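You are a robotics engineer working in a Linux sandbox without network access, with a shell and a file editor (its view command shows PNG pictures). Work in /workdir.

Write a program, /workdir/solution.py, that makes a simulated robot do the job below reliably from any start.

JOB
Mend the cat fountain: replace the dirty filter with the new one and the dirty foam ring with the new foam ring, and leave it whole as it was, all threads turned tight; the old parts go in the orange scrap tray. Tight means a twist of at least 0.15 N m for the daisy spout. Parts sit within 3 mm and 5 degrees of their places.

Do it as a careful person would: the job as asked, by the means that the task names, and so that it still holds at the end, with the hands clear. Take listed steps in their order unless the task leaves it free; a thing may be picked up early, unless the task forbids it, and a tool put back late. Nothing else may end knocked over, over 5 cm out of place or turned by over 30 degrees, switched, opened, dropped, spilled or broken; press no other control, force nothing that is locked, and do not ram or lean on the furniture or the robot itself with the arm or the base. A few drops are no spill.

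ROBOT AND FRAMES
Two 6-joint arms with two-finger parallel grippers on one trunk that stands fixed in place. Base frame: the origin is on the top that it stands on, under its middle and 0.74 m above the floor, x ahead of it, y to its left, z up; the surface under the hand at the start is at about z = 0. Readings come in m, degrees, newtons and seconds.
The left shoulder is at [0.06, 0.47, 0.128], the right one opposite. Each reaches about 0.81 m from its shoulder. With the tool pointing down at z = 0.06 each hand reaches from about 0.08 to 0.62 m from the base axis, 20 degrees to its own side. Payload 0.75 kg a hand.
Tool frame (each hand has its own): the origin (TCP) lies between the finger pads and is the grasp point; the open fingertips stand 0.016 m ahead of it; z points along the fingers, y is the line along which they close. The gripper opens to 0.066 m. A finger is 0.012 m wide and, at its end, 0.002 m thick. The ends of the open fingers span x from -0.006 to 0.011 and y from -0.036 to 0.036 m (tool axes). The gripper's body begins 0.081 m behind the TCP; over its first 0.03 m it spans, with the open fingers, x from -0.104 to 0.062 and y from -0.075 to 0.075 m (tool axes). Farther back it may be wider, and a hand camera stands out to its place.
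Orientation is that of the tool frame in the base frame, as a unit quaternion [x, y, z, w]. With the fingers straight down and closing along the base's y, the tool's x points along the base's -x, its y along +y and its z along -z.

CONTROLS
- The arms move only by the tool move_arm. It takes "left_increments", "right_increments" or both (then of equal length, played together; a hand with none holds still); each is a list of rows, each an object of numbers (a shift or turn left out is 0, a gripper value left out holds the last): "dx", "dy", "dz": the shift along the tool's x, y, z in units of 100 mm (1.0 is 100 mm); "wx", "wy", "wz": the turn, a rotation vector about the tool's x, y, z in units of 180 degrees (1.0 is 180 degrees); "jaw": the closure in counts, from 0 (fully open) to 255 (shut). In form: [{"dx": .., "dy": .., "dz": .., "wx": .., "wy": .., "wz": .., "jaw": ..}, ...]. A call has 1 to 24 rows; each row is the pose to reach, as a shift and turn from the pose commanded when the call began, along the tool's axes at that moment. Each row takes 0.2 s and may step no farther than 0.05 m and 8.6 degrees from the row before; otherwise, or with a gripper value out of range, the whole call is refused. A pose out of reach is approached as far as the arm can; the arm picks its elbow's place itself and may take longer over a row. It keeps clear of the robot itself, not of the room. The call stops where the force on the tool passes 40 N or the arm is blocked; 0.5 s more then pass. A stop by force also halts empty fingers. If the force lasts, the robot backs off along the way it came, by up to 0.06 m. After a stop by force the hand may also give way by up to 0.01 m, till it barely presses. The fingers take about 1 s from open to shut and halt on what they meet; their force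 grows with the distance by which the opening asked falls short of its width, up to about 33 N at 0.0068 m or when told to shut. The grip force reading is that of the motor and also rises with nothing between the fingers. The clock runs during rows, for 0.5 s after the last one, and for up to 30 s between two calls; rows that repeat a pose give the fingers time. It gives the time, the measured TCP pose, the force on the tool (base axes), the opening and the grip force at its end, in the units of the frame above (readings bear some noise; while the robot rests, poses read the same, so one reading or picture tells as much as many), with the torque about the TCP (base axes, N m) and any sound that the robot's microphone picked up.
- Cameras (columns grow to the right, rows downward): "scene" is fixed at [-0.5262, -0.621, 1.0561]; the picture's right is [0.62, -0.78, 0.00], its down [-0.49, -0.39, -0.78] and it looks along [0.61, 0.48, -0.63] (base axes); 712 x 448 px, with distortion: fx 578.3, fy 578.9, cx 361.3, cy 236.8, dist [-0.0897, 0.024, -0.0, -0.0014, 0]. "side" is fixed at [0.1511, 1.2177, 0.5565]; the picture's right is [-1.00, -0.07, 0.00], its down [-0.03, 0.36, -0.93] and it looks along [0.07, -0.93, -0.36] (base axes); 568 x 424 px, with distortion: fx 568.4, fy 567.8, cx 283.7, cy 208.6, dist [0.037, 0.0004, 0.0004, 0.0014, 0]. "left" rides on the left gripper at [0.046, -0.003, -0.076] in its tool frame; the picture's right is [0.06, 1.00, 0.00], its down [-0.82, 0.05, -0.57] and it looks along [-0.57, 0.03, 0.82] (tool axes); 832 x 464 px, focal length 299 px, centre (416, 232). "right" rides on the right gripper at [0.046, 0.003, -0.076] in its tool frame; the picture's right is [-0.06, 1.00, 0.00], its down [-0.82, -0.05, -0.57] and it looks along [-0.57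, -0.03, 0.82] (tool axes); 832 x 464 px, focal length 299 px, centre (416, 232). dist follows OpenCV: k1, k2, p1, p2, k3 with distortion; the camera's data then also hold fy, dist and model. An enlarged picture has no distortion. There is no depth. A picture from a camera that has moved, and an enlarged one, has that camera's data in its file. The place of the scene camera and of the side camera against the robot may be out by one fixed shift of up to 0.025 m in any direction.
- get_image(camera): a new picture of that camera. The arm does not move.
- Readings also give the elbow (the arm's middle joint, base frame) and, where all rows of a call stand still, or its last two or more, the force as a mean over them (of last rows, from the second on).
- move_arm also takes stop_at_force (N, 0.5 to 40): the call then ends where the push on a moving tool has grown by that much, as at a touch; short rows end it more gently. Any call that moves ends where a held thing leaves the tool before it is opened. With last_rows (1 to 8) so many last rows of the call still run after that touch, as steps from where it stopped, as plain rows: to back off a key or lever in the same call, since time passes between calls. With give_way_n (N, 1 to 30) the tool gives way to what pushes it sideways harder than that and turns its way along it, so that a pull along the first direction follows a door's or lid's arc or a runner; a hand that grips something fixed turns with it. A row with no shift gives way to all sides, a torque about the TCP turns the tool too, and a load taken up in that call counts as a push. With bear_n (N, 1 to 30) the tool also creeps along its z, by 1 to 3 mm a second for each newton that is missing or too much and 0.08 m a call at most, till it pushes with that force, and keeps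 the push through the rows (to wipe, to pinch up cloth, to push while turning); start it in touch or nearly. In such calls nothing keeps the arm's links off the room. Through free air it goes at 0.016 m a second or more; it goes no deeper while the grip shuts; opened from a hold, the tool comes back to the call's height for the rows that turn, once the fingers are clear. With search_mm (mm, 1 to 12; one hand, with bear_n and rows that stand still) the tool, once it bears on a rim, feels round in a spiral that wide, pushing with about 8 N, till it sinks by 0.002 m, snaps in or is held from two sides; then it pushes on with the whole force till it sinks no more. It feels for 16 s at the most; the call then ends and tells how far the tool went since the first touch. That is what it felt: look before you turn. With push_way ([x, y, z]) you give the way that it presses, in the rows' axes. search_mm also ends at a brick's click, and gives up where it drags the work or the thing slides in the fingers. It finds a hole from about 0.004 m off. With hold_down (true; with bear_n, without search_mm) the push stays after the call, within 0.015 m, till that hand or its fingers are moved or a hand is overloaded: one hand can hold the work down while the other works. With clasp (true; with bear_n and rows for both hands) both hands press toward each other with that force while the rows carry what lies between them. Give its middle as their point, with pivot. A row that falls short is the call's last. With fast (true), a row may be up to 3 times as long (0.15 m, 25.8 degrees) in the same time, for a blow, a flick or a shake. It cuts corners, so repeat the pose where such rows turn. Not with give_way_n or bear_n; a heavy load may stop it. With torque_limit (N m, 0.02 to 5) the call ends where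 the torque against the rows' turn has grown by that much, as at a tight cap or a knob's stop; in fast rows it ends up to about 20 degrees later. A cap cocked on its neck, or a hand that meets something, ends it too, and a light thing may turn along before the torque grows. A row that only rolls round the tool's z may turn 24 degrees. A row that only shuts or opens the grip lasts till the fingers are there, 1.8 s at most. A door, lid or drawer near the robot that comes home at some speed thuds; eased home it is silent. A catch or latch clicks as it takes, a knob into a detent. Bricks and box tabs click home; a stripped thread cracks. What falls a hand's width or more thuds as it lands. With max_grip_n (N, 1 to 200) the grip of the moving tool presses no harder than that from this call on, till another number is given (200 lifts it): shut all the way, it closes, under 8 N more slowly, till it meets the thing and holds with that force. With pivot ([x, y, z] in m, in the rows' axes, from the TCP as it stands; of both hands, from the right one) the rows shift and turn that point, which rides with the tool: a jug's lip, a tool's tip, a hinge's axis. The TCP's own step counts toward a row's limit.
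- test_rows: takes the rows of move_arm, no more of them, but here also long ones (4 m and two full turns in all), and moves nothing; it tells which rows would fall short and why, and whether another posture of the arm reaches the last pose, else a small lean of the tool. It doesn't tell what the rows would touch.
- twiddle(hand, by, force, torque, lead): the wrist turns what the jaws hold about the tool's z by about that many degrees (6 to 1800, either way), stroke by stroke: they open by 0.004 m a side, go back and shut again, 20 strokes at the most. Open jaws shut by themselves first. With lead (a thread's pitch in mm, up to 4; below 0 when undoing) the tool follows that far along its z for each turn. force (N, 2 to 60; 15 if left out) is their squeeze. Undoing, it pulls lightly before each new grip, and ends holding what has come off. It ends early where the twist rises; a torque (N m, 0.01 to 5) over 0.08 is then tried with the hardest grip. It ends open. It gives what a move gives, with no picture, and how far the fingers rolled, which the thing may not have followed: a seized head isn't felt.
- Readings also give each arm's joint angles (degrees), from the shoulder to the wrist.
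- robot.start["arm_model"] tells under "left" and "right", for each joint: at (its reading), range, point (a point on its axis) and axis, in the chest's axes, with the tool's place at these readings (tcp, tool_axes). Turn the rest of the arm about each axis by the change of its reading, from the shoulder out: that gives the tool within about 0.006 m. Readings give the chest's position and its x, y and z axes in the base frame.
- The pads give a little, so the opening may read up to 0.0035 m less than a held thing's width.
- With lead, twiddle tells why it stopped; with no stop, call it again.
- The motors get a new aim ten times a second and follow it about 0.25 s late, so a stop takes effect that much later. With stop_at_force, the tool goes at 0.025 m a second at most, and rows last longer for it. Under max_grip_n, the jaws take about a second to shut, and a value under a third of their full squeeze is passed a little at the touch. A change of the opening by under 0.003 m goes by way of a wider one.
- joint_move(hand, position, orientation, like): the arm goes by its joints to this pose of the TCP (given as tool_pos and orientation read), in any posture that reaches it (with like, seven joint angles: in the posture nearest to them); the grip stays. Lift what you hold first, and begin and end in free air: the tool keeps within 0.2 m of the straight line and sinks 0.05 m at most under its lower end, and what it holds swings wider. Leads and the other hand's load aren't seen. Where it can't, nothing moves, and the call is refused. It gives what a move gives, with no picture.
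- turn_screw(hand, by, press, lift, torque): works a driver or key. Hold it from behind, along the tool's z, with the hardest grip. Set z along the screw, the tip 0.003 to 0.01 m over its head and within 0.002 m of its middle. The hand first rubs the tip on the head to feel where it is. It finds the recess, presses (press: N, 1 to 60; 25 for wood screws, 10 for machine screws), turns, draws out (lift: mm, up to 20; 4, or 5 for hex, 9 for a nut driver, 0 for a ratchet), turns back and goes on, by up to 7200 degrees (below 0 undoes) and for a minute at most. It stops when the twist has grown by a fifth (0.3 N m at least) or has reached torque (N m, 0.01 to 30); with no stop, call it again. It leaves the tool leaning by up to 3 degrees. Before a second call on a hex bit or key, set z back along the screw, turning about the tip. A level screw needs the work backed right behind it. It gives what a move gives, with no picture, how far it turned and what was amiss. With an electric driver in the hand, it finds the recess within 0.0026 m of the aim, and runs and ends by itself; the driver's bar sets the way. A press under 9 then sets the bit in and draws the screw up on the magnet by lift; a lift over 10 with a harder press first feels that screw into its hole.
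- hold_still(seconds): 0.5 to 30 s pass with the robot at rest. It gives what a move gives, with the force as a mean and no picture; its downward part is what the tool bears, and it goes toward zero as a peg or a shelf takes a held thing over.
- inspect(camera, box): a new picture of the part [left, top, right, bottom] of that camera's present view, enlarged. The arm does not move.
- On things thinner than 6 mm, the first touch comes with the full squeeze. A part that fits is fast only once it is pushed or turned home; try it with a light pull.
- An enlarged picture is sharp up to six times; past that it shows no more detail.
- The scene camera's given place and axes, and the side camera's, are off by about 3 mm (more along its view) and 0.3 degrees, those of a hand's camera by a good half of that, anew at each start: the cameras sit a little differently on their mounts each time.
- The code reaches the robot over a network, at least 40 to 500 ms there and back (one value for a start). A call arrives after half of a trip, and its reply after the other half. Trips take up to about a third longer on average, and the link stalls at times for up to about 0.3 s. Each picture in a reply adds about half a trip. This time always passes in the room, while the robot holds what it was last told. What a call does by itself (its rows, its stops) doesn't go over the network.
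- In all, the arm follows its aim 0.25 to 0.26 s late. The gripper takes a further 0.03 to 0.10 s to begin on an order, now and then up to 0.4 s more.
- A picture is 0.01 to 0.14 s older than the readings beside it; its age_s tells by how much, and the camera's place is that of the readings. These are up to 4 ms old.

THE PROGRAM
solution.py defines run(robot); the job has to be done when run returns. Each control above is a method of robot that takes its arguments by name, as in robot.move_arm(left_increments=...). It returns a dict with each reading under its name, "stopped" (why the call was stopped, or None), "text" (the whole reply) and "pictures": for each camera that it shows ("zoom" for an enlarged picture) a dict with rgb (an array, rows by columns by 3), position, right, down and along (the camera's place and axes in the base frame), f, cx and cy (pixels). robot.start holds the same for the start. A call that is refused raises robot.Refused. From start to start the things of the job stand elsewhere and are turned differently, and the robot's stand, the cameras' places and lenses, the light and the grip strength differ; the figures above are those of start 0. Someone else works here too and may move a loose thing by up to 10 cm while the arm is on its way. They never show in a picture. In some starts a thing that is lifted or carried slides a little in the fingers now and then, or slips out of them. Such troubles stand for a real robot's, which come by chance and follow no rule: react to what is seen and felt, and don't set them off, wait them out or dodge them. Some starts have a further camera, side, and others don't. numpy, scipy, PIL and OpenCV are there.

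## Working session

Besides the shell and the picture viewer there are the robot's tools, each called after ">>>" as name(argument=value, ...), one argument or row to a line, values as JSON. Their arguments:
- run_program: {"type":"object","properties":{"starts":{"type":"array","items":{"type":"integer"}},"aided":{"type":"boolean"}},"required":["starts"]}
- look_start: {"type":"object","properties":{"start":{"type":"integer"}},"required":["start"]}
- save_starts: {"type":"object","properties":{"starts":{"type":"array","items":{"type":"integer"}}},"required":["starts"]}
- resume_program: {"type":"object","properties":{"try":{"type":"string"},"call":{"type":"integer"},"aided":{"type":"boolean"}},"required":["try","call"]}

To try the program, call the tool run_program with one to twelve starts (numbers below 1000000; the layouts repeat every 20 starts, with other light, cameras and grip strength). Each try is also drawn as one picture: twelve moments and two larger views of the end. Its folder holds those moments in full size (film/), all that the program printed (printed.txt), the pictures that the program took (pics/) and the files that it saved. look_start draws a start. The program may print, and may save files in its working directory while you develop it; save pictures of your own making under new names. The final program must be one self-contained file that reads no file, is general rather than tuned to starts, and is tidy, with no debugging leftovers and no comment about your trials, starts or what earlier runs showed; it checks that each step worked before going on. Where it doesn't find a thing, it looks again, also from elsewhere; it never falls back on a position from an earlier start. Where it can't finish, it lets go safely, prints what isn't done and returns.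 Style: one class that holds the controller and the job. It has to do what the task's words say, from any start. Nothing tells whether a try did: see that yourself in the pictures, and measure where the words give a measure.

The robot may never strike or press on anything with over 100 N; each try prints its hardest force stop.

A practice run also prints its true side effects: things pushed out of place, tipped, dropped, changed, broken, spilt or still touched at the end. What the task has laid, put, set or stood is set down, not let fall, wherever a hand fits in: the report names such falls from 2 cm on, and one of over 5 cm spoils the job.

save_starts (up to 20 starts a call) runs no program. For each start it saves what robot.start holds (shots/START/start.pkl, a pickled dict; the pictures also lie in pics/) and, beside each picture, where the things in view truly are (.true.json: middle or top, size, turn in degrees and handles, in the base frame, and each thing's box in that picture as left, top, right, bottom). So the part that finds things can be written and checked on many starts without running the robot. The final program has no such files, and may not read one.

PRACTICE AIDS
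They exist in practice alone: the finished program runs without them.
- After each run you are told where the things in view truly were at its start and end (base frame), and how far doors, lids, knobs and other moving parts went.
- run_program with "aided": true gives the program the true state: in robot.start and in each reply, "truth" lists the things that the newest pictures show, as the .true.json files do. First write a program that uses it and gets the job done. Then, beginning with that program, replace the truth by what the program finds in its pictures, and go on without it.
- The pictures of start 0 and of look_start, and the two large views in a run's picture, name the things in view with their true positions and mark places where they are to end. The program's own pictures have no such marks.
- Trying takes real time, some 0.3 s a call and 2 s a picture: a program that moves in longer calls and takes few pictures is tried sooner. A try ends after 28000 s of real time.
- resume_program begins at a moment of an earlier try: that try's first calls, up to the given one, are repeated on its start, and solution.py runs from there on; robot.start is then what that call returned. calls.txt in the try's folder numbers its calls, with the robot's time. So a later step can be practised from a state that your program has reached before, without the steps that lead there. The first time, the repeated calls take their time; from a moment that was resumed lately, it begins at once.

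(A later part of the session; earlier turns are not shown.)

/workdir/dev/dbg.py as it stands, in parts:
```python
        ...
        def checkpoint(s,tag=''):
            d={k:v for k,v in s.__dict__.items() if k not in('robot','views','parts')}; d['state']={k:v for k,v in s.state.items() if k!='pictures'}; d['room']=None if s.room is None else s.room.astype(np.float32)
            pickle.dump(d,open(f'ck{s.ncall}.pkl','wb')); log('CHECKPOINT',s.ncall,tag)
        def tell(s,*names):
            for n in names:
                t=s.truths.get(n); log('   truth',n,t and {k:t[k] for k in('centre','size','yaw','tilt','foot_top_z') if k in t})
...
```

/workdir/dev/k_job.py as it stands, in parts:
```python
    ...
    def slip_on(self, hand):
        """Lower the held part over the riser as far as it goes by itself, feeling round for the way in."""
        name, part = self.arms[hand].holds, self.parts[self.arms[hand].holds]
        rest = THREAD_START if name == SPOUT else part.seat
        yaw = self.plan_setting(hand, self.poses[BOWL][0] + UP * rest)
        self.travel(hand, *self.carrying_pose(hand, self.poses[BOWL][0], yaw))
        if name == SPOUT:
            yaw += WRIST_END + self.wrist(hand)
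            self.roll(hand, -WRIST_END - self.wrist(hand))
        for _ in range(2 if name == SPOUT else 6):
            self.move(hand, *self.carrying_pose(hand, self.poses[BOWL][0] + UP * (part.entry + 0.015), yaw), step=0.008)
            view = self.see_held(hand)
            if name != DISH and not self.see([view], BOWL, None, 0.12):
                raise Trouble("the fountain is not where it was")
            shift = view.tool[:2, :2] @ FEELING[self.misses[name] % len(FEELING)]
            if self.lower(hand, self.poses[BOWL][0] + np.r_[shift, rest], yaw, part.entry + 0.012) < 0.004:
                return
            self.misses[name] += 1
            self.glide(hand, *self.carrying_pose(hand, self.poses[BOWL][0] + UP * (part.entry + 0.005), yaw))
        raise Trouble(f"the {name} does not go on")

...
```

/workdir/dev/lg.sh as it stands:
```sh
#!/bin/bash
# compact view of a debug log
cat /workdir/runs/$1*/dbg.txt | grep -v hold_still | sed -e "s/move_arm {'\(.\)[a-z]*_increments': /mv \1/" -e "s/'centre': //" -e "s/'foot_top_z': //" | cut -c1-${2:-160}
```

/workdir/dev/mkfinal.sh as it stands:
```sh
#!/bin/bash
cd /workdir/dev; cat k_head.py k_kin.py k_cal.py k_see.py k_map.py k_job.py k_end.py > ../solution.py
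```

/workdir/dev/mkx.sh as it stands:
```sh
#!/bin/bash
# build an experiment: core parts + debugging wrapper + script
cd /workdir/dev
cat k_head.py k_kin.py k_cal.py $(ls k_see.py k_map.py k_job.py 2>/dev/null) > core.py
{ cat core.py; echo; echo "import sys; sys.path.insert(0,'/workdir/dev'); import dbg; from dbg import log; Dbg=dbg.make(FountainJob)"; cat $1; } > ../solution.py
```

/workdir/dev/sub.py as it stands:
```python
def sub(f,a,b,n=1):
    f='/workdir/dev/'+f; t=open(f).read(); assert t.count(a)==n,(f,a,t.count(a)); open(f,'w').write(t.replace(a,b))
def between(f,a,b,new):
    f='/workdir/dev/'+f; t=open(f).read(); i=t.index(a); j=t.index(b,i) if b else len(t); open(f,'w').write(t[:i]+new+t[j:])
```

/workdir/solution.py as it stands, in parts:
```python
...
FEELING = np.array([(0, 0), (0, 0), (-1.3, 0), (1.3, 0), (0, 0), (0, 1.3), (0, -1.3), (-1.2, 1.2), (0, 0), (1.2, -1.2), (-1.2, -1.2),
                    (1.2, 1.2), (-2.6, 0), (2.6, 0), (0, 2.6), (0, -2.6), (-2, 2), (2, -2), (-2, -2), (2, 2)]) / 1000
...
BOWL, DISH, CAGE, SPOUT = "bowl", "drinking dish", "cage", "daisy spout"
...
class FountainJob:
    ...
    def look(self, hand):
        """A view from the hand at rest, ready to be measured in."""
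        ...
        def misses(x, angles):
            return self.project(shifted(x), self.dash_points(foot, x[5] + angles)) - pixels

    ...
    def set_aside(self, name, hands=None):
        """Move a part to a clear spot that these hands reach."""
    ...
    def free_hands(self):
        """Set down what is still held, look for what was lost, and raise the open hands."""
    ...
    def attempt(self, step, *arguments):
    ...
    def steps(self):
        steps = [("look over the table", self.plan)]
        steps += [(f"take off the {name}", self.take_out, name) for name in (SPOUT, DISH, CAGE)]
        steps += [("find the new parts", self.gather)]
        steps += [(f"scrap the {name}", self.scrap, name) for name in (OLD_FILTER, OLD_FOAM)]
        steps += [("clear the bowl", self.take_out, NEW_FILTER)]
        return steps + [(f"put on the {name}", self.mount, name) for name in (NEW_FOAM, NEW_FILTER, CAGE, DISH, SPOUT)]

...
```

```bash
cd /workdir/dev; cat > p2.py <<'E'
from sub import sub
sub('k_job.py','''            shift = view.tool[:2, :2] @ FEELING[self.misses[name] % len(FEELING)]
''','''            # The fingers push the spout's head aside as they settle between its petals; its foot stays near the tool's axis.
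            askew = np.clip(0.75 * self.arms[hand].in_hand[0][:2], -0.002, 0.002) * (name == SPOUT)
            shift = view.tool[:2, :2] @ (askew + FEELING[self.misses[name] % len(FEELING)])
''')
E
python p2.py; ./mkfinal.sh; python -c "import ast;ast.parse(open('/workdir/solution.py').read())"; python -m pyflakes ../solution.py 2>&1 | head; awk 'length>135' ../solution.py | wc -l
```

```text
python3.13: No module named pyflakes
3
```

>>> run_program(
  starts=[302,303,304,306,307,308,310,311,314,315,317,318],
)

```text
start 302: the program ran to its end; ended at 1339 s after 759 calls; force stops 0; side effects: none; picture: runs/037_start302/film.png
truly, at the start (base frame, m): cat fountain middle [0.257, -0.133, 0.047], turned 51.0 degrees; new foam ring middle [0.139, -0.084, 0.009], turned 96.0 degrees; new filter middle [0.146, -0.185, 0.007], turned 96.0 degrees; drinking dish middle [0.257, -0.133, 0.084], turned 51.0 degrees; daisy spout middle [0.257, -0.133, 0.111], turned 51.0 degrees; orange scrap tray top [0.119, 0.163, 0.004], turned -160.0 degrees
truly, at the end (base frame, m): cat fountain middle [0.254, -0.13, 0.047], turned 50.0 degrees; new foam ring middle [0.253, -0.129, 0.039], turned -177.0 degrees; new filter middle [0.254, -0.13, 0.055], turned 114.0 degrees; filter cage middle [0.254, -0.129, 0.057], turned 50.0 degrees; drinking dish middle [0.253, -0.129, 0.084], turned 50.0 degrees; daisy spout middle [0.254, -0.13, 0.111], turned -110.0 degrees; dirty filter middle [0.149, 0.172, 0.011], turned -156.0 degrees; dirty foam ring middle [0.082, 0.151, 0.013], turned -18.0 degrees; orange scrap tray top [0.117, 0.164, 0.004], turned -160.0 degrees; orange scrap tray middle [0.117, 0.164, 0.013], turned -160.0 degrees
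The fountain is mended and the old parts are in the tray.

start 303: the program ran to its end; ended at 1376 s after 957 calls; force stops 0; side effects: none; picture: runs/037_start303/film.png
truly, at the start (base frame, m): cat fountain middle [0.238, 0.094, 0.047], turned -87.0 degrees; new foam ring middle [0.076, 0.19, 0.009], turned -86.0 degrees; new filter middle [0.068, 0.289, 0.007], turned -86.0 degrees; drinking dish middle [0.238, 0.094, 0.084], turned -87.0 degrees; daisy spout middle [0.238, 0.094, 0.111], turned -87.0 degrees; orange scrap tray top [0.21, -0.26, 0.004], turned -90.0 degrees; leaflet middle [0.54, 0.017, 0.133], turned -102.0 degrees; orange scrap tray middle [0.21, -0.26, 0.013], turned -90.0 degrees
truly, at the end (base frame, m): cat fountain middle [0.232, 0.095, 0.047], turned -89.0 degrees; new foam ring middle [0.233, 0.095, 0.039], turned -119.0 degrees; new filter middle [0.233, 0.095, 0.055], turned -38.0 degrees; drinking dish middle [0.233, 0.095, 0.084], turned -80.0 degrees; daisy spout middle [0.232, 0.095, 0.111], turned 109.0 degrees; dirty filter middle [0.214, -0.228, 0.011], turned 78.0 degrees; dirty foam ring middle [0.215, -0.295, 0.013], turned -65.0 degrees; orange scrap tray top [0.21, -0.26, 0.004], turned -90.0 degrees; orange scrap tray middle [0.21, -0.26, 0.013], turned -90.0 degrees; watering can middle [0.59, -0.46, 0.106], turned -90.0 degrees; small scrubbing brush middle [0.579, 0.503, 0.042], turned -75.0 degrees
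Trying again: the right hand met something (stopped in row 9 (right hand): the held thing left the tool; the commanded pose is now the measured one).
Trying again: the cage is no longer under the hand.
Trying again: the daisy spout does not go on.
The fountain is mended and the old parts are in the tray.

start 304: the program ran to its end; ended at 1322 s after 788 calls; force stops 0; side effects: none; picture: runs/037_start304/film.png
truly, at the start (base frame, m): cat fountain middle [0.279, 0.091, 0.047], turned -132.0 degrees; new foam ring middle [0.138, 0.267, 0.009], turned 177.0 degrees; new filter middle [0.232, 0.272, 0.007], turned -105.0 degrees; drinking dish middle [0.279, 0.091, 0.084], turned -132.0 degrees; daisy spout middle [0.279, 0.091, 0.111], turned -132.0 degrees; orange scrap tray top [0.21, -0.26, 0.004], turned -90.0 degrees; leaflet middle [0.561, 0.075, 0.133], turned -85.0 degrees; orange scrap tray middle [0.21, -0.26, 0.013], turned -90.0 degrees
truly, at the end (base frame, m): cat fountain middle [0.265, 0.093, 0.047], turned -136.0 degrees; new foam ring middle [0.264, 0.093, 0.039], turned 151.0 degrees; new filter middle [0.265, 0.093, 0.055], turned -90.0 degrees; drinking dish middle [0.265, 0.093, 0.084], turned -137.0 degrees; daisy spout middle [0.265, 0.093, 0.111], turned 94.0 degrees; dirty filter middle [0.218, -0.227, 0.011], turned -110.0 degrees; dirty foam ring middle [0.223, -0.289, 0.013], turned 111.0 degrees; orange scrap tray top [0.218, -0.257, 0.004], turned -90.0 degrees; orange scrap tray middle [0.218, -0.257, 0.013], turned -90.0 degrees; watering can middle [0.59, -0.46, 0.106], turned -90.0 degrees; small scrubbing brush middle [0.579, 0.503, 0.042], turned -75.0 degrees
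The fountain is mended and the old parts are in the tray.

start 306: the program ran to its end; ended at 1149 s after 853 calls; force stops 0; side effects: none; picture: runs/037_start306/film.png
truly, at the start (base frame, m): cat fountain middle [0.195, 0.025, 0.047], turned -37.0 degrees; new foam ring middle [0.125, 0.18, 0.009], turned -112.0 degrees; new filter middle [0.156, 0.236, 0.007], turned -89.0 degrees; drinking dish middle [0.195, 0.025, 0.084], turned -37.0 degrees; daisy spout middle [0.195, 0.025, 0.111], turned -37.0 degrees; orange scrap tray top [0.21, -0.26, 0.004], turned -90.0 degrees; leaflet middle [0.486, -0.015, 0.133], turned -77.0 degrees; orange scrap tray middle [0.21, -0.26, 0.013], turned -90.0 degrees; small scrubbing brush middle [0.579, 0.503, 0.042], turned -75.0 degrees
truly, at the end (base frame, m): cat fountain middle [0.187, 0.034, 0.047], turned -35.0 degrees; new foam ring middle [0.187, 0.034, 0.039], turned -77.0 degrees; new filter middle [0.187, 0.034, 0.055], turned -61.0 degrees; drinking dish middle [0.187, 0.035, 0.084], turned -35.0 degrees; daisy spout middle [0.187, 0.034, 0.111], turned 165.0 degrees; dirty filter middle [0.215, -0.227, 0.011], turned 18.0 degrees; dirty foam ring middle [0.213, -0.292, 0.013], turned -41.0 degrees; orange scrap tray top [0.21, -0.26, 0.004], turned -90.0 degrees; orange scrap tray middle [0.21, -0.26, 0.013], turned -90.0 degrees; watering can middle [0.59, -0.46, 0.106], turned -90.0 degrees; small scrubbing brush middle [0.579, 0.503, 0.042], turned -75.0 degrees
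Trying again: the left hand cannot reach for the daisy spout.
The fountain is mended and the old parts are in the tray.

start 307: the program ran to its end; ended at 1205 s after 804 calls; force stops 0; side effects: none; picture: runs/037_start307/film.png
truly, at the start (base frame, m): cat fountain middle [0.198, 0.106, 0.047], turned -129.0 degrees; new foam ring middle [0.233, 0.244, 0.009], turned -89.0 degrees; new filter middle [0.231, 0.344, 0.007], turned -89.0 degrees; drinking dish middle [0.198, 0.106, 0.084], turned -129.0 degrees; daisy spout middle [0.198, 0.106, 0.111], turned -129.0 degrees; orange scrap tray top [0.21, -0.21, 0.004], turned -90.0 degrees; watering can middle [0.59, -0.41, 0.106], turned -90.0 degrees; leaflet middle [0.466, 0.162, 0.133], turned -86.0 degrees; orange scrap tray middle [0.21, -0.21, 0.013], turned -90.0 degrees; small scrubbing brush middle [0.579, 0.553, 0.042], turned -75.0 degrees
truly, at the end (base frame, m): cat fountain middle [0.196, 0.109, 0.047], turned -129.0 degrees; new foam ring middle [0.195, 0.11, 0.039], turned -49.0 degrees; new filter middle [0.195, 0.11, 0.055], turned -49.0 degrees; drinking dish middle [0.195, 0.11, 0.084], turned -129.0 degrees; daisy spout middle [0.196, 0.109, 0.111], turned 78.0 degrees; dirty filter middle [0.216, -0.174, 0.011], turned -165.0 degrees; dirty foam ring middle [0.214, -0.244, 0.013], turned -119.0 degrees; orange scrap tray top [0.211, -0.209, 0.004], turned -90.0 degrees; watering can middle [0.59, -0.41, 0.106], turned -90.0 degrees; orange scrap tray middle [0.211, -0.209, 0.013], turned -90.0 degrees; small scrubbing brush middle [0.579, 0.553, 0.042], turned -75.0 degrees; leaflet middle [0.466, 0.162, 0.133], turned -86.0 degrees
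The fountain is mended and the old parts are in the tray.

start 308: the program ran to its end; ended at 2148 s after 1154 calls; force stops 0; side effects: none; picture: runs/037_start308/film.png
truly, at the start (base frame, m): cat fountain middle [0.186, 0.092, 0.047], turned -65.0 degrees; new foam ring middle [0.097, 0.083, 0.017], turned -100.0 degrees; new filter middle [0.092, 0.184, 0.007], turned -88.0 degrees; drinking dish middle [0.186, 0.092, 0.084], turned -65.0 degrees; daisy spout middle [0.186, 0.092, 0.111], turned -65.0 degrees; orange scrap tray top [0.31, -0.116, 0.004], turned -178.0 degrees; orange scrap tray middle [0.31, -0.116, 0.013], turned -178.0 degrees; leaflet middle [0.573, -0.157, 0.133], turned -93.0 degrees; small scrubbing brush middle [0.579, 0.403, 0.042], turned -75.0 degrees
truly, at the end (base frame, m): cat fountain middle [0.181, 0.074, 0.047], turned -57.0 degrees; new foam ring middle [0.146, 0.02, 0.034], turned -53.0 degrees; new filter middle [0.092, 0.184, 0.007], turned -88.0 degrees; filter cage middle [0.402, 0.135, 0.022], turned -74.0 degrees; drinking dish middle [0.321, 0.292, 0.02], turned -64.0 degrees; daisy spout middle [0.352, 0.043, 0.03], turned -171.0 degrees; dirty filter middle [0.279, -0.114, 0.011], turned 3.0 degrees; dirty foam ring middle [0.346, -0.113, 0.013], turned -144.0 degrees; orange scrap tray top [0.31, -0.116, 0.004], turned -178.0 degrees; watering can middle [0.59, -0.56, 0.106], turned -90.0 degrees; small scrubbing brush middle [0.579, 0.403, 0.042], turned -75.0 degrees; orange scrap tray middle [0.31, -0.116, 0.013], turned -178.0 degrees
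Trying again: the left hand met something (stopped in row 1 (left hand): the held thing left the tool; the commanded pose is now the measured one).
Trying again: the new foam ring is nowhere to be seen.
Trying again: the new foam ring is nowhere to be seen.
Trying again: the new foam ring is nowhere to be seen.
Trying again: the new foam ring is no longer under the hand.
Trying again: the new foam ring is no longer under the hand.
Trying again: the new foam ring is no longer under the hand.
Giving up: the new foam ring is no longer under the hand. Not done: put on the new foam ring, put on the new filter, put on the cage, put on the drinking dish, put on the daisy spout.

start 310: the program ran to its end; ended at 1208 s after 816 calls; force stops 0; side effects: none; picture: runs/037_start310/film.png
truly, at the start (base frame, m): cat fountain middle [0.328, -0.033, 0.047], turned -101.0 degrees; new foam ring middle [0.192, 0.166, 0.009], turned -98.0 degrees; new filter middle [0.205, 0.265, 0.007], turned -98.0 degrees; drinking dish middle [0.328, -0.033, 0.084], turned -101.0 degrees; daisy spout middle [0.328, -0.033, 0.111], turned -101.0 degrees; orange scrap tray top [0.26, -0.26, 0.004], turned -90.0 degrees; orange scrap tray middle [0.26, -0.26, 0.013], turned -90.0 degrees; leaflet middle [0.593, 0.085, 0.133], turned -93.0 degrees
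truly, at the end (base frame, m): cat fountain middle [0.323, -0.036, 0.047], turned -100.0 degrees; new foam ring middle [0.323, -0.036, 0.039], turned -77.0 degrees; new filter middle [0.323, -0.036, 0.055], turned -77.0 degrees; filter cage middle [0.323, -0.037, 0.057], turned -100.0 degrees; drinking dish middle [0.324, -0.037, 0.084], turned -104.0 degrees; daisy spout middle [0.323, -0.036, 0.111], turned 104.0 degrees; dirty filter middle [0.264, -0.228, 0.011], turned -69.0 degrees; dirty foam ring middle [0.262, -0.296, 0.013], turned -69.0 degrees; orange scrap tray top [0.26, -0.26, 0.004], turned -90.0 degrees; orange scrap tray middle [0.26, -0.26, 0.013], turned -90.0 degrees; watering can middle [0.64, -0.46, 0.106], turned -90.0 degrees; small scrubbing brush middle [0.629, 0.503, 0.042], turned -75.0 degrees
Trying again: the right hand met something (stopped in row 8 (right hand): the held thing left the tool; the commanded pose is now the measured one).
The fountain is mended and the old parts are in the tray.

start 311: the program ran to its end; ended at 1382 s after 779 calls; force stops 0; side effects: none; picture: runs/037_start311/film.png
truly, at the start (base frame, m): cat fountain middle [0.252, 0.061, 0.047], turned -104.0 degrees; new foam ring middle [0.103, 0.21, 0.009], turned -71.0 degrees; new filter middle [0.171, 0.244, 0.007], turned -86.0 degrees; drinking dish middle [0.252, 0.061, 0.084], turned -104.0 degrees; daisy spout middle [0.252, 0.061, 0.111], turned -104.0 degrees; orange scrap tray top [0.16, -0.26, 0.004], turned -90.0 degrees; leaflet middle [0.507, -0.021, 0.133], turned -83.0 degrees; orange scrap tray middle [0.16, -0.26, 0.013], turned -90.0 degrees
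truly, at the end (base frame, m): cat fountain middle [0.252, 0.063, 0.047], turned -101.0 degrees; new foam ring middle [0.252, 0.063, 0.039], turned -14.0 degrees; new filter middle [0.252, 0.063, 0.055], turned -57.0 degrees; drinking dish middle [0.253, 0.062, 0.084], turned -102.0 degrees; daisy spout middle [0.252, 0.063, 0.111], turned 103.0 degrees; dirty filter middle [0.165, -0.234, 0.011], turned -120.0 degrees; dirty foam ring middle [0.164, -0.3, 0.013], turned 140.0 degrees; orange scrap tray top [0.162, -0.267, 0.004], turned -91.0 degrees; watering can middle [0.54, -0.46, 0.106], turned -90.0 degrees; orange scrap tray middle [0.162, -0.267, 0.013], turned -91.0 degrees; small scrubbing brush middle [0.529, 0.503, 0.042], turned -75.0 degrees
The fountain is mended and the old parts are in the tray.

start 314: the program ran to its end; ended at 1396 s after 842 calls; force stops 0; side effects: none; picture: runs/037_start314/film.png
truly, at the start (base frame, m): cat fountain middle [0.416, 0.06, 0.047], turned -107.0 degrees; new foam ring middle [0.287, 0.198, 0.009], turned -91.0 degrees; new filter middle [0.288, 0.298, 0.007], turned -91.0 degrees; drinking dish middle [0.416, 0.06, 0.084], turned -107.0 degrees; daisy spout middle [0.416, 0.06, 0.111], turned -107.0 degrees; orange scrap tray top [0.31, -0.26, 0.004], turned -90.0 degrees; orange scrap tray middle [0.31, -0.26, 0.013], turned -90.0 degrees; leaflet middle [0.653, 0.101, 0.133], turned -90.0 degrees
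truly, at the end (base frame, m): cat fountain middle [0.411, 0.061, 0.047], turned 170.0 degrees; new foam ring middle [0.411, 0.061, 0.039], turned -148.0 degrees; new filter middle [0.411, 0.061, 0.055], turned 151.0 degrees; drinking dish middle [0.411, 0.061, 0.084], turned 170.0 degrees; daisy spout middle [0.411, 0.061, 0.111], turned 28.0 degrees; dirty filter middle [0.308, -0.224, 0.011], turned -65.0 degrees; dirty foam ring middle [0.309, -0.292, 0.013], turned 115.0 degrees; orange scrap tray top [0.306, -0.258, 0.004], turned -90.0 degrees; orange scrap tray middle [0.306, -0.258, 0.013], turned -90.0 degrees
The fountain is mended and the old parts are in the tray.

start 315: the program ran to its end; ended at 1765 s after 1371 calls; force stops 1, the hardest at 40 N; side effects: none; picture: runs/037_start315/film.png
truly, at the start (base frame, m): cat fountain middle [0.273, 0.137, 0.047], turned -143.0 degrees; new foam ring middle [0.307, 0.266, 0.009], turned -99.0 degrees; new filter middle [0.323, 0.364, 0.007], turned -99.0 degrees; drinking dish middle [0.273, 0.137, 0.084], turned -143.0 degrees; daisy spout middle [0.273, 0.137, 0.111], turned -143.0 degrees; orange scrap tray top [0.26, -0.21, 0.004], turned -90.0 degrees; watering can middle [0.64, -0.41, 0.106], turned -90.0 degrees; orange scrap tray middle [0.26, -0.21, 0.013], turned -90.0 degrees; small scrubbing brush middle [0.629, 0.553, 0.042], turned -75.0 degrees; leaflet middle [0.593, 0.011, 0.133], turned -81.0 degrees
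truly, at the end (base frame, m): cat fountain middle [0.28, 0.135, 0.047], turned -148.0 degrees; new foam ring middle [0.28, 0.135, 0.039], turned 133.0 degrees; new filter middle [0.279, 0.135, 0.055], turned -67.0 degrees; drinking dish middle [0.279, 0.135, 0.084], turned -143.0 degrees; daisy spout middle [0.28, 0.135, 0.111], turned 68.0 degrees; dirty filter middle [0.262, -0.174, 0.011], turned 71.0 degrees; dirty foam ring middle [0.264, -0.241, 0.013], turned 101.0 degrees; orange scrap tray top [0.26, -0.21, 0.004], turned -90.0 degrees; orange scrap tray middle [0.26, -0.21, 0.013], turned -90.0 degrees; watering can middle [0.64, -0.41, 0.106], turned -90.0 degrees; small scrubbing brush middle [0.629, 0.553, 0.042], turned -75.0 degrees
Trying again: the right hand met something (stopped in row 3 (right hand): the force on the tool passed its limit at 40 N (the readings are from after the stop); the commanded pose is now the measured one).
The fountain is mended and the old parts are in the tray.

start 317: the program ran to its end; ended at 1624 s after 1403 calls; force stops 0; side effects: none; picture: runs/037_start317/film.png
truly, at the start (base frame, m): cat fountain middle [0.29, 0.15, 0.047], turned -26.0 degrees; new filter middle [0.223, 0.208, 0.015], turned -87.0 degrees; drinking dish middle [0.29, 0.15, 0.084], turned -26.0 degrees; daisy spout middle [0.29, 0.15, 0.111], turned -26.0 degrees; orange scrap tray top [0.26, -0.26, 0.004], turned -90.0 degrees; orange scrap tray middle [0.26, -0.26, 0.013], turned -90.0 degrees; leaflet middle [0.612, 0.037, 0.133], turned -89.0 degrees
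truly, at the end (base frame, m): cat fountain middle [0.287, 0.154, 0.047], turned -24.0 degrees; new filter middle [0.287, 0.154, 0.055], turned -49.0 degrees; drinking dish middle [0.286, 0.154, 0.084], turned -28.0 degrees; daisy spout middle [0.287, 0.154, 0.111], turned -164.0 degrees; dirty filter middle [0.26, -0.224, 0.011], turned -178.0 degrees; dirty foam ring middle [0.264, -0.288, 0.013], turned 64.0 degrees; orange scrap tray top [0.26, -0.26, 0.004], turned -90.0 degrees; orange scrap tray middle [0.26, -0.26, 0.013], turned -90.0 degrees; watering can middle [0.64, -0.46, 0.106], turned -90.0 degrees; small scrubbing brush middle [0.629, 0.503, 0.042], turned -75.0 degrees
Trying again: the fingers cannot get round the dirty filter.
Trying again: the left hand met something (stopped in row 8 (left hand): the held thing left the tool; the commanded pose is now the measured one).
The fountain is mended and the old parts are in the tray.

start 318: the program ran to its end; ended at 1669 s after 1321 calls; force stops 0; side effects: none; picture: runs/037_start318/film.png
truly, at the start (base frame, m): cat fountain middle [0.181, 0.192, 0.047], turned -132.0 degrees; new foam ring middle [0.269, 0.344, 0.009], turned -82.0 degrees; new filter middle [0.254, 0.443, 0.007], turned -82.0 degrees; drinking dish middle [0.181, 0.192, 0.084], turned -132.0 degrees; daisy spout middle [0.181, 0.192, 0.111], turned -132.0 degrees; orange scrap tray top [0.31, -0.16, 0.004], turned -90.0 degrees; watering can middle [0.69, -0.36, 0.106], turned -90.0 degrees; orange scrap tray middle [0.31, -0.16, 0.013], turned -90.0 degrees; leaflet middle [0.566, 0.197, 0.133], turned -111.0 degrees
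truly, at the end (base frame, m): cat fountain middle [0.181, 0.196, 0.047], turned -122.0 degrees; new foam ring middle [0.18, 0.196, 0.039], turned -52.0 degrees; new filter middle [0.18, 0.196, 0.055], turned 156.0 degrees; drinking dish middle [0.181, 0.196, 0.084], turned -122.0 degrees; daisy spout middle [0.181, 0.196, 0.111], turned 96.0 degrees; dirty filter middle [0.318, -0.124, 0.011], turned 91.0 degrees; dirty foam ring middle [0.317, -0.19, 0.013], turned -140.0 degrees; orange scrap tray top [0.314, -0.157, 0.004], turned -91.0 degrees; orange scrap tray middle [0.314, -0.157, 0.013], turned -91.0 degrees; leaflet middle [0.566, 0.197, 0.133], turned -111.0 degrees
Trying again: the fingers cannot get round the dirty filter.
Trying again: the cage is no longer under the hand.
The fountain is mended and the old parts are in the tray.
```

```bash
cd /workdir/runs; ls 037_start314 037_start314/film; ls 037_start314/pics | wc -l; tail -75 037_start314/calls.txt | cut -c1-200
```

```text
037_start314:
calls.txt
film
film.png
pics
printed.txt
solution.py

037_start314/film:
00_0s.png
01_37s.png
02_93s.png
03_152s.png
04_217s.png
05_339s.png
06_469s.png
07_719s.png
08_841s.png
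09_984s.png
10_1213s.png
11_1396s.png
200
768 1244.8 s move_arm
769 1245.8 s move_arm
770 1247.2 s move_arm
771 1248.3 s move_arm
772 1250.7 s move_arm
773 1253.2 s move_arm
774 1254.2 s move_arm
775 1255.5 s hold_still
776 1255.8 s get_image
777 1258.7 s move_arm
778 1261.2 s move_arm
779 1263.6 s move_arm
780 1266.0 s move_arm
781 1268.0 s move_arm
782 1269.0 s move_arm
783 1274.6 s move_arm
784 1275.6 s move_arm
785 1281.1 s move_arm
786 1282.1 s move_arm
787 1283.5 s move_arm
788 1284.5 s move_arm
789 1287.0 s move_arm
790 1289.6 s move_arm
791 1290.7 s move_arm
792 1292.0 s hold_still
793 1292.3 s get_image
794 1295.2 s move_arm
795 1297.7 s move_arm
796 1300.2 s move_arm
797 1302.7 s move_arm
798 1304.6 s move_arm
799 1305.7 s move_arm
800 1312.8 s move_arm
801 1313.8 s move_arm
802 1319.2 s move_arm
803 1320.3 s move_arm
804 1326.5 s move_arm
805 1327.5 s move_arm
806 1329.0 s move_arm
807 1330.0 s move_arm
808 1332.7 s move_arm
809 1335.1 s move_arm
810 1336.1 s move_arm
811 1337.4 s hold_still
812 1337.8 s get_image
813 1340.8 s move_arm
814 1343.2 s move_arm
815 1345.6 s move_arm
816 1348.2 s move_arm
817 1349.6 s move_arm
818 1350.7 s move_arm
819 1358.2 s move_arm
820 1359.2 s move_arm
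821 1364.7 s move_arm
822 1365.7 s move_arm
823 1369.9 s move_arm
824 1370.9 s move_arm
825 1372.3 s hold_still
826 1373.3 s move_arm
827 1374.6 s hold_still
828 1375.6 s move_arm
829 1377.0 s hold_still
830 1378.0 s move_arm
831 1379.3 s hold_still
832 1380.3 s move_arm
833 1381.7 s hold_still
834 1382.7 s move_arm
835 1384.0 s hold_still
836 1385.4 s move_arm
837 1386.7 s move_arm
838 1388.0 s hold_still
839 1388.3 s get_image
840 1390.0 s move_arm
841 1394.7 s move_arm
842 1395.8 s move_arm
```

View /workdir/runs/037_start308/film.png

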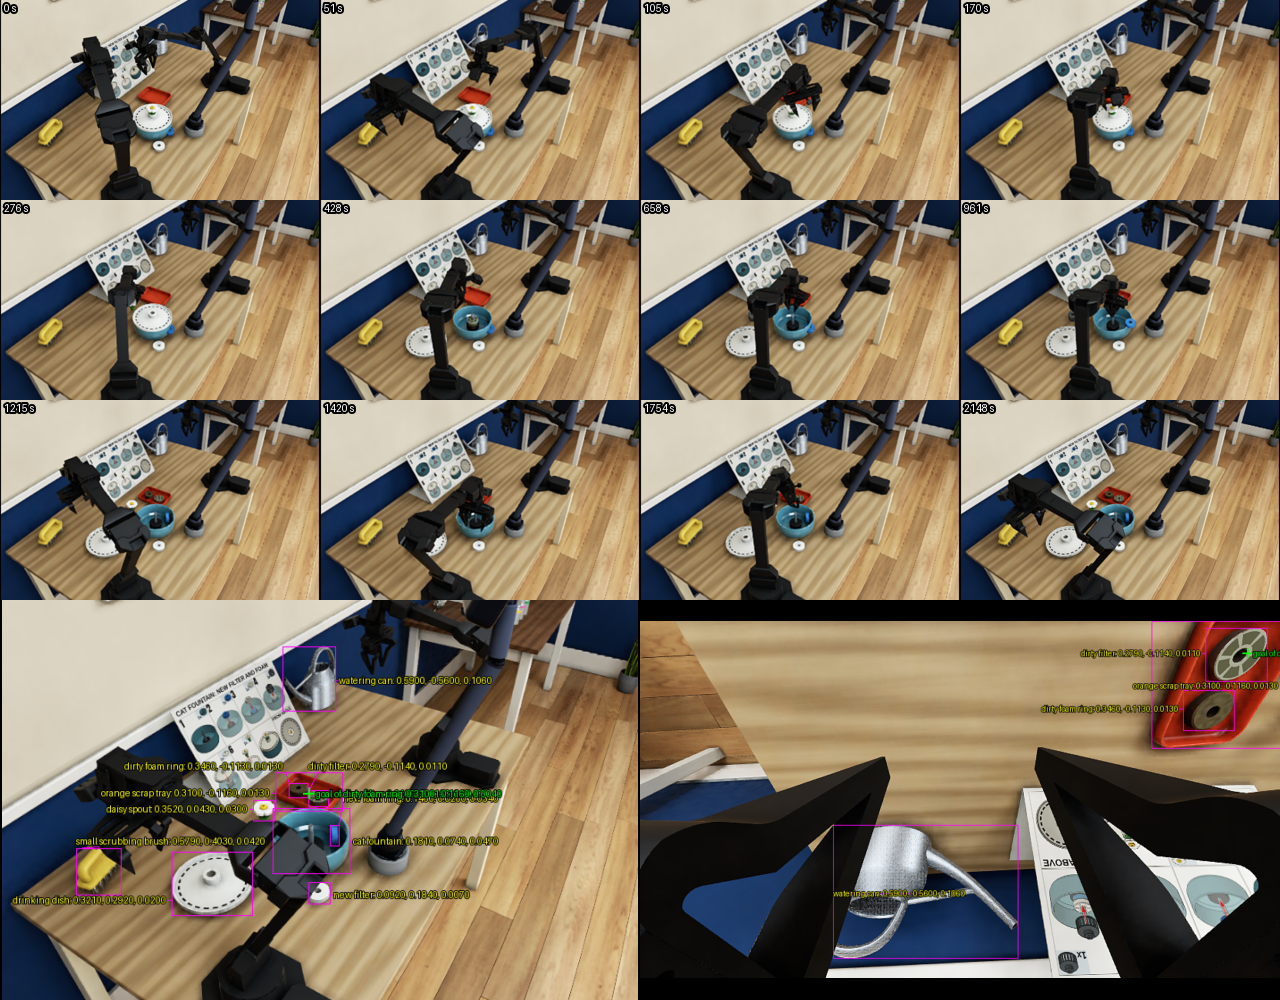

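```bash
cd /workdir/runs; for d in 02[4-9]_* 03[0-6]_*; do [ -f $d/dbg.txt ] || continue; awk -v d=$d '/^@ STEP/{st=$0} /^> (pick|set_down|slip_on)/{last=$0} /^> pick/{what=$0} /TROUBLE.*(left the|has left)/{split(st,a," #"); print d, "|", what, "|", last}' $d/dbg.txt; done | cut -c1-170; ls -d 02[4-9]_* 03[0-5]_* | wc -l
```

```text
025_start107 | > pick left drinking dish t=802 | > pick left drinking dish t=802
030_start128 | > pick left new foam ring t=800 | > pick left new foam ring t=800
030_start128 | > pick left new foam ring t=872 | > pick left new foam ring t=872
030_start148 | > pick left new foam ring t=691 | > pick left new foam ring t=691
030_start148 | > pick left new foam ring t=809 | > pick left new foam ring t=809
030_start148 | > pick left new foam ring t=877 | > pick left new foam ring t=877
030_start148 | > pick left new foam ring t=943 | > pick left new foam ring t=943
032_start148 | > pick left new foam ring t=708 | > pick left new foam ring t=708
032_start148 | > pick left new foam ring t=1048 | > pick left new foam ring t=1048
033_start208 | > pick left new foam ring t=650 | > pick left new foam ring t=650
033_start208 | > pick left new foam ring t=953 | > pick left new foam ring t=953
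033_start213 | > pick left new filter t=562 | > set_down left t=608
033_start228 | > pick left new foam ring t=603 | > pick left new foam ring t=603
033_start228 | > pick left new foam ring t=903 | > pick left new foam ring t=903
033_start237 | > pick left new filter t=691 | > pick left new filter t=691
035_start208 | > pick left new foam ring t=646 | > pick left new foam ring t=646
035_start228 | > pick left new foam ring t=597 | > pick left new foam ring t=597
035_start248 | > pick left new foam ring t=706 | > pick left new foam ring t=706
035_start248 | > pick left new foam ring t=1184 | > pick left new foam ring t=1184
56
```

```bash
cd /workdir/runs; ls 037_start314/pics | tail -12;  ls 037_start314/pics | head -4; cat ../dev/sheet.py; cat 037_start314/pics/$(ls 037_start314/pics | tail -2 | head -1) | head -c 600
```

```text
784_left.json
784_left.png
804_left.json
804_left.png
834_left.json
834_left.png
852_left.json
852_left.png
871_left.json
871_left.png
899_left.json
899_left.png
000_left.json
000_left.png
000_right.json
000_right.png
import sys,cv2,numpy as np,glob
def sheet(files,out,cols=3,w=660):
    ims=[]
    for f in files:
        i=cv2.imread(f); h=int(w*464/832); s=min(w/i.shape[1],h/i.shape[0]); i=cv2.resize(i,None,fx=s,fy=s,interpolation=cv2.INTER_AREA)
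        t=np.zeros((h,w,3),np.uint8); t[:min(h,i.shape[0]),:min(w,i.shape[1])]=i[:h,:w]
        cv2.putText(t,f.split('/')[-1][:-4],(5,h-8),0,0.6,(0,255,255),2); ims.append(t)
    while len(ims)%cols: ims.append(ims[0]*0)
    cv2.imwrite(out,np.vstack([np.hstack(ims[i:i+cols]) for i in range(0,len(ims),cols)]))
if __name__=='__main__':
    sheet(sys.argv[3:],'/workdir/my/f.png',int(sys.argv[1]),int(sys.argv[2]))
{"position": [0.4185, 0.106, 0.2571], "right": [0.9794, -0.1977, 0.0422], "down": [-0.19, -0.828, 0.5275], "along": [-0.0694, -0.5247, -0.8485], "f": 298.8, "cx": 416.0, "cy": 232.0, "age_s": 0.112}
```

View /workdir/runs/037_start314/film.png

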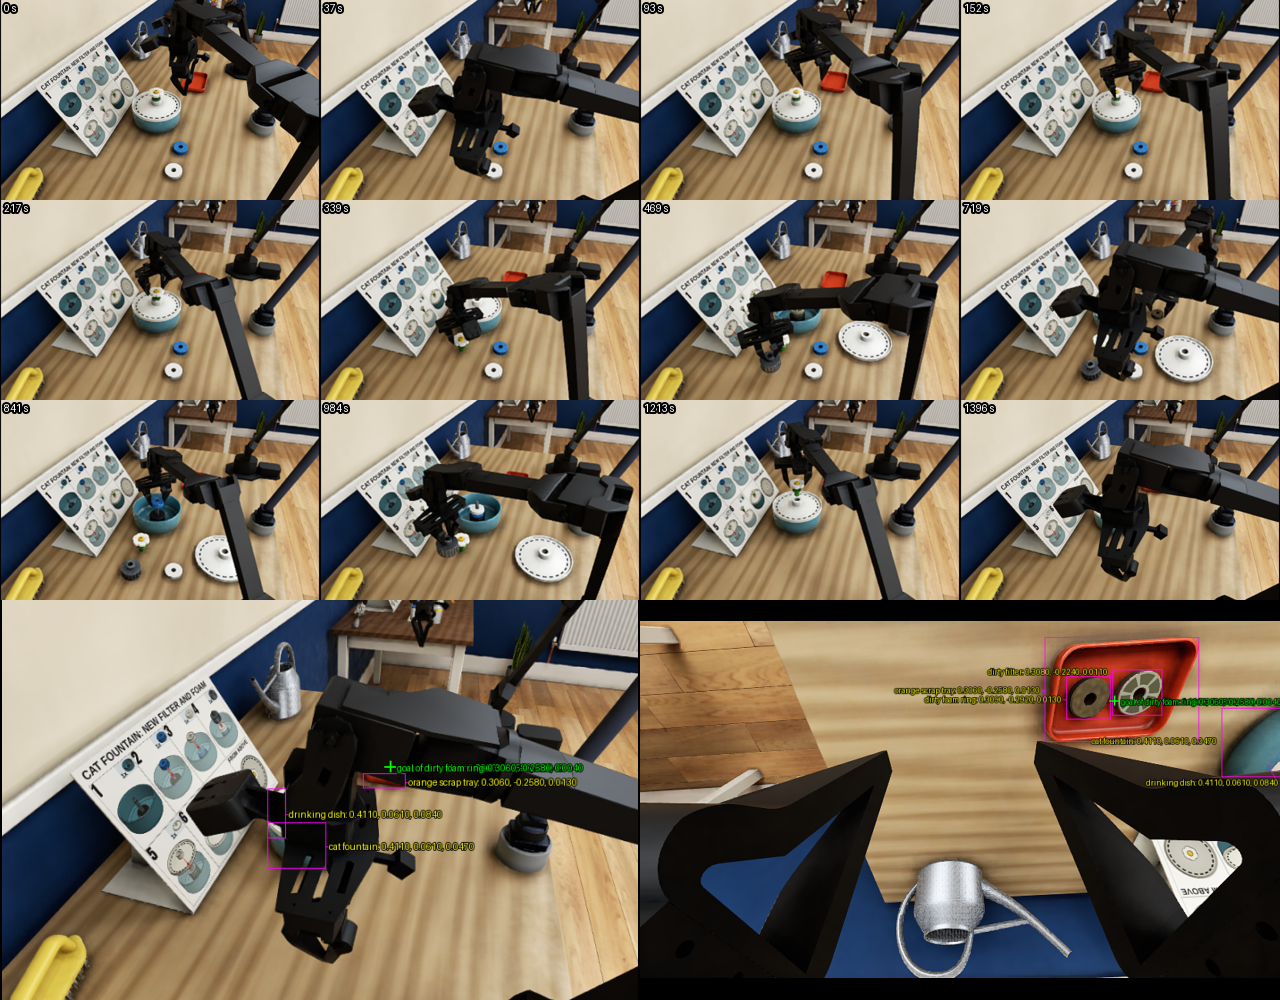

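```bash
cd /workdir/runs; for d in 03[035]_*; do a=$(grep -m1 'true tilt.*' $d/dbg.txt | head -0); grep -E '~ see True bowl' $d/dbg.txt | awk -v d=$d 'NR==1{f=$NF} {l=$NF} END{printf "%s %s->%s; ", substr(d,1,3) substr(d,10), f, l}'; done; echo; for r in 035_start200 035_start219 033_start214; do ../dev/lg.sh $r 140 | awk '/> screw/{f=1} f' | grep -E 'torque_limit|tighten' | sed -e 's/ p .*yaw/ yaw/' | cut -c1-110; grep -A40 '> tighten' $r/dbg.txt | grep -o 'Mz [-0-9.]*' | tr '\n' ' '; echo; done
```

```text
030120 -108.0->-117.0; 030122 52.0->40.0; 030128 -60.0->-75.0; 030129 -63.0->-70.0; 030133 -83.0->-89.0; 030134 -108.0->-112.0; 030135 -142.0->-147.0; 030136 -56.0->-57.0; 030137 ->; 030148 -64.0->-103.0; 030155 -142.0->135.0; 030157 -21.0->-16.0; 033200 -108.0->-108.0; 033202 51.0->50.0; 033208 -62.0->-54.0; 033209 -67.0->-68.0; 033213 -85.0->-85.0; 033214 -107.0->-136.0; 033215 -142.0->-143.0; 033216 -55.0->-55.0; 033217 -24.0->-24.0; 033228 -65.0->-80.0; 033237 -21.0->2.0; 033257 2.0->22.0; 035200 -108.0->-108.0; 035201 -41.0->-42.0; 035205 -98.0->-101.0; 035208 -60.0->-52.0; 035212 -52.0->-52.0; 035213 -80.0->-82.0; 035219 -109.0->-113.0; 035228 -65.0->-65.0; 035233 -81.0->-83.0; 035237 -20.0->-20.0; 035248 -49.0->-36.0; 035257 -25.0->-26.0; 
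#681 t=1222 mv l23, 'torque_limit': 0.12} yaw -53 F [-0.1, 0.1, 13.7] Mz 0.03 gap 53.0 27.4 
#683 t=1229 mv l23, 'torque_limit': 0.12} yaw -214 F [1.1, -1.9, 18.8] Mz 0.02 gap 53.0 27.1 
#695 t=1256 mv l23, 'torque_limit': 0.12} yaw -52 F [-2.8, 1.5, 12.0] Mz 0.05 gap 53.8 28.3 
#697 t=1263 mv l23, 'torque_limit': 0.12} yaw -213 F [2.3, -3.9, 17.5] Mz 0.0 gap 54.2 28.7 
#709 t=1288 mv l23, 'torque_limit': 0.12} yaw -52 F [-2.6, 3.4, 11.2] Mz 0.01 gap 54.4 28.5 
#711 t=1295 mv l23, 'torque_limit': 0.12} yaw -133 F [4.0, -5.0, 15.8] Mz -0.01 gap 54.4 29.1 
#713 t=1302 mv l23, 'torque_limit': 0.12} yaw -214 F [-1.4, -0.4, 7.1] Mz 0.03 gap 54.4 28.9 
#725 t=1328 mv l23, 'torque_limit': 0.12} yaw 28 F [2.3, -3.6, 13.8] Mz -0.01 gap 53.7 28.8 
#727 t=1334 mv l23, 'torque_limit': 0.12} yaw -16 F [1.5, -1.3, 3.7] Mz -0.18 gap 53.4 28.6 {'stopped
> tighten left t=1334
Mz 0.14 Mz 0.26 Mz 0.29 Mz 0.33 Mz 0.36 Mz 0.01 Mz -0.03 Mz -0.01 Mz 0.07 Mz -0.02 
#752 t=1099 mv r23, 'torque_limit': 0.12} yaw 76 F [5.2, 5.3, 6.9] Mz 0.05 gap 51.8 31.3 
#754 t=1106 mv r23, 'torque_limit': 0.12} yaw -85 F [2.3, 3.7, 11.6] Mz 0.02 gap 51.7 31.2 
#766 t=1129 mv r23, 'torque_limit': 0.12} yaw 76 F [3.8, 7.2, 5.1] Mz 0.0 gap 53.7 32.9 
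#768 t=1136 mv r23, 'torque_limit': 0.12} yaw -85 F [2.5, 6.1, 12.3] Mz 0.08 gap 53.7 32.5 
#780 t=1160 mv r23, 'torque_limit': 0.12} yaw 76 F [4.4, 8.2, 5.8] Mz 0.08 gap 53.1 32.5 
#782 t=1167 mv r23, 'torque_limit': 0.12} yaw -4 F [2.1, 5.1, 6.9] Mz 0.09 gap 52.8 32.2 
#784 t=1174 mv r23, 'torque_limit': 0.12} yaw -84 F [0.8, 0.6, 5.4] Mz 0.09 gap 52.8 32.4 
#797 t=1201 mv r23, 'torque_limit': 0.12} yaw -203 F [-1.1, 0.4, 0.4] Mz 0.07 gap 54.3 32.8 
#799 t=1207 mv r23, 'torque_limit': 0.12} yaw -269 F [-1.2, -3.1, -0.1] Mz -0.26 gap 54.3 33.5 {'stoppe
> tighten right t=1207
Mz 0.1 Mz 0.39 Mz 0.43 Mz 0.49 Mz 0.02 Mz -0.04 Mz -0.06 Mz -0.05 Mz 0.03 
#737 t=1048 mv l23, 'torque_limit': 0.12} yaw -46 F [0.5, -1.5, -3.4] Mz 0.06 gap 51.5 32.1 
#739 t=1054 mv l23, 'torque_limit': 0.12} yaw -207 F [12.4, -16.5, 7.4] Mz 0.07 gap 51.4 32.0 
#754 t=1081 mv l23, 'torque_limit': 0.12} yaw -46 F [12.1, -17.0, 4.3] Mz 0.04 gap 53.9 32.5 
#756 t=1087 mv l23, 'torque_limit': 0.12} yaw -207 F [14.3, -16.5, 7.8] Mz 0.05 gap 53.9 33.0 
#769 t=1110 mv l23, 'torque_limit': 0.12} yaw -46 F [-8.9, 10.9, -13.6] Mz 0.06 gap 54.2 33.2 
#771 t=1116 mv l23, 'torque_limit': 0.12} yaw -127 F [10.8, -13.8, -0.3] Mz 0.04 gap 54.2 33.2 
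#773 t=1122 mv l23, 'torque_limit': 0.12} yaw -207 F [-2.2, 3.4, -9.8] Mz 0.08 gap 54.5 32.7 
#788 t=1150 mv l23, 'torque_limit': 0.12} yaw 34 F [-7.7, 8.3, -7.1] Mz 0.07 gap 52.9 33.3 
#790 t=1156 mv l23, 'torque_limit': 0.12} yaw -46 F [9.6, -11.1, 3.1] Mz 0.12 gap 52.9 32.6 
#792 t=1159 mv l23, 'torque_limit': 0.12} yaw -56 F [-4.0, 3.7, -0.2] Mz -0.29 gap 52.9 33.3 {'stoppe
> tighten left t=1159
Mz 0.12 Mz 0.34 Mz 0.41 Mz 0.47 Mz 0.02 Mz -0.02 Mz -0.03 Mz -0.05 Mz 0.07 
```

```bash
cd /workdir/dev; cp ../solution.py fallback_037.py; cat > x18.py <<'E'
def run(robot):
    import traceback
    s=Dbg(robot); st=s.steps()
    try:
        for what,step,*args in st[:4]: s.attempt(step,*args)
        s.checkpoint('open')
        for k in range(12):
            n=(SPOUT,CAGE)[k%2]; log('@ CARRY',k,n,f'#{s.ncall}')
            try: s.set_aside(n)
            except Trouble as e:
                s.look('left'); s.look('right'); s.tell(n); log('@ lost',n,s.truths.get(s.TN.get(n,n))); s.checkpoint('lost'); s.free_hands()
    except Exception: log('@ FAILED',traceback.format_exc())
E
./mkx.sh x18.py
```

```text
(no output)
```

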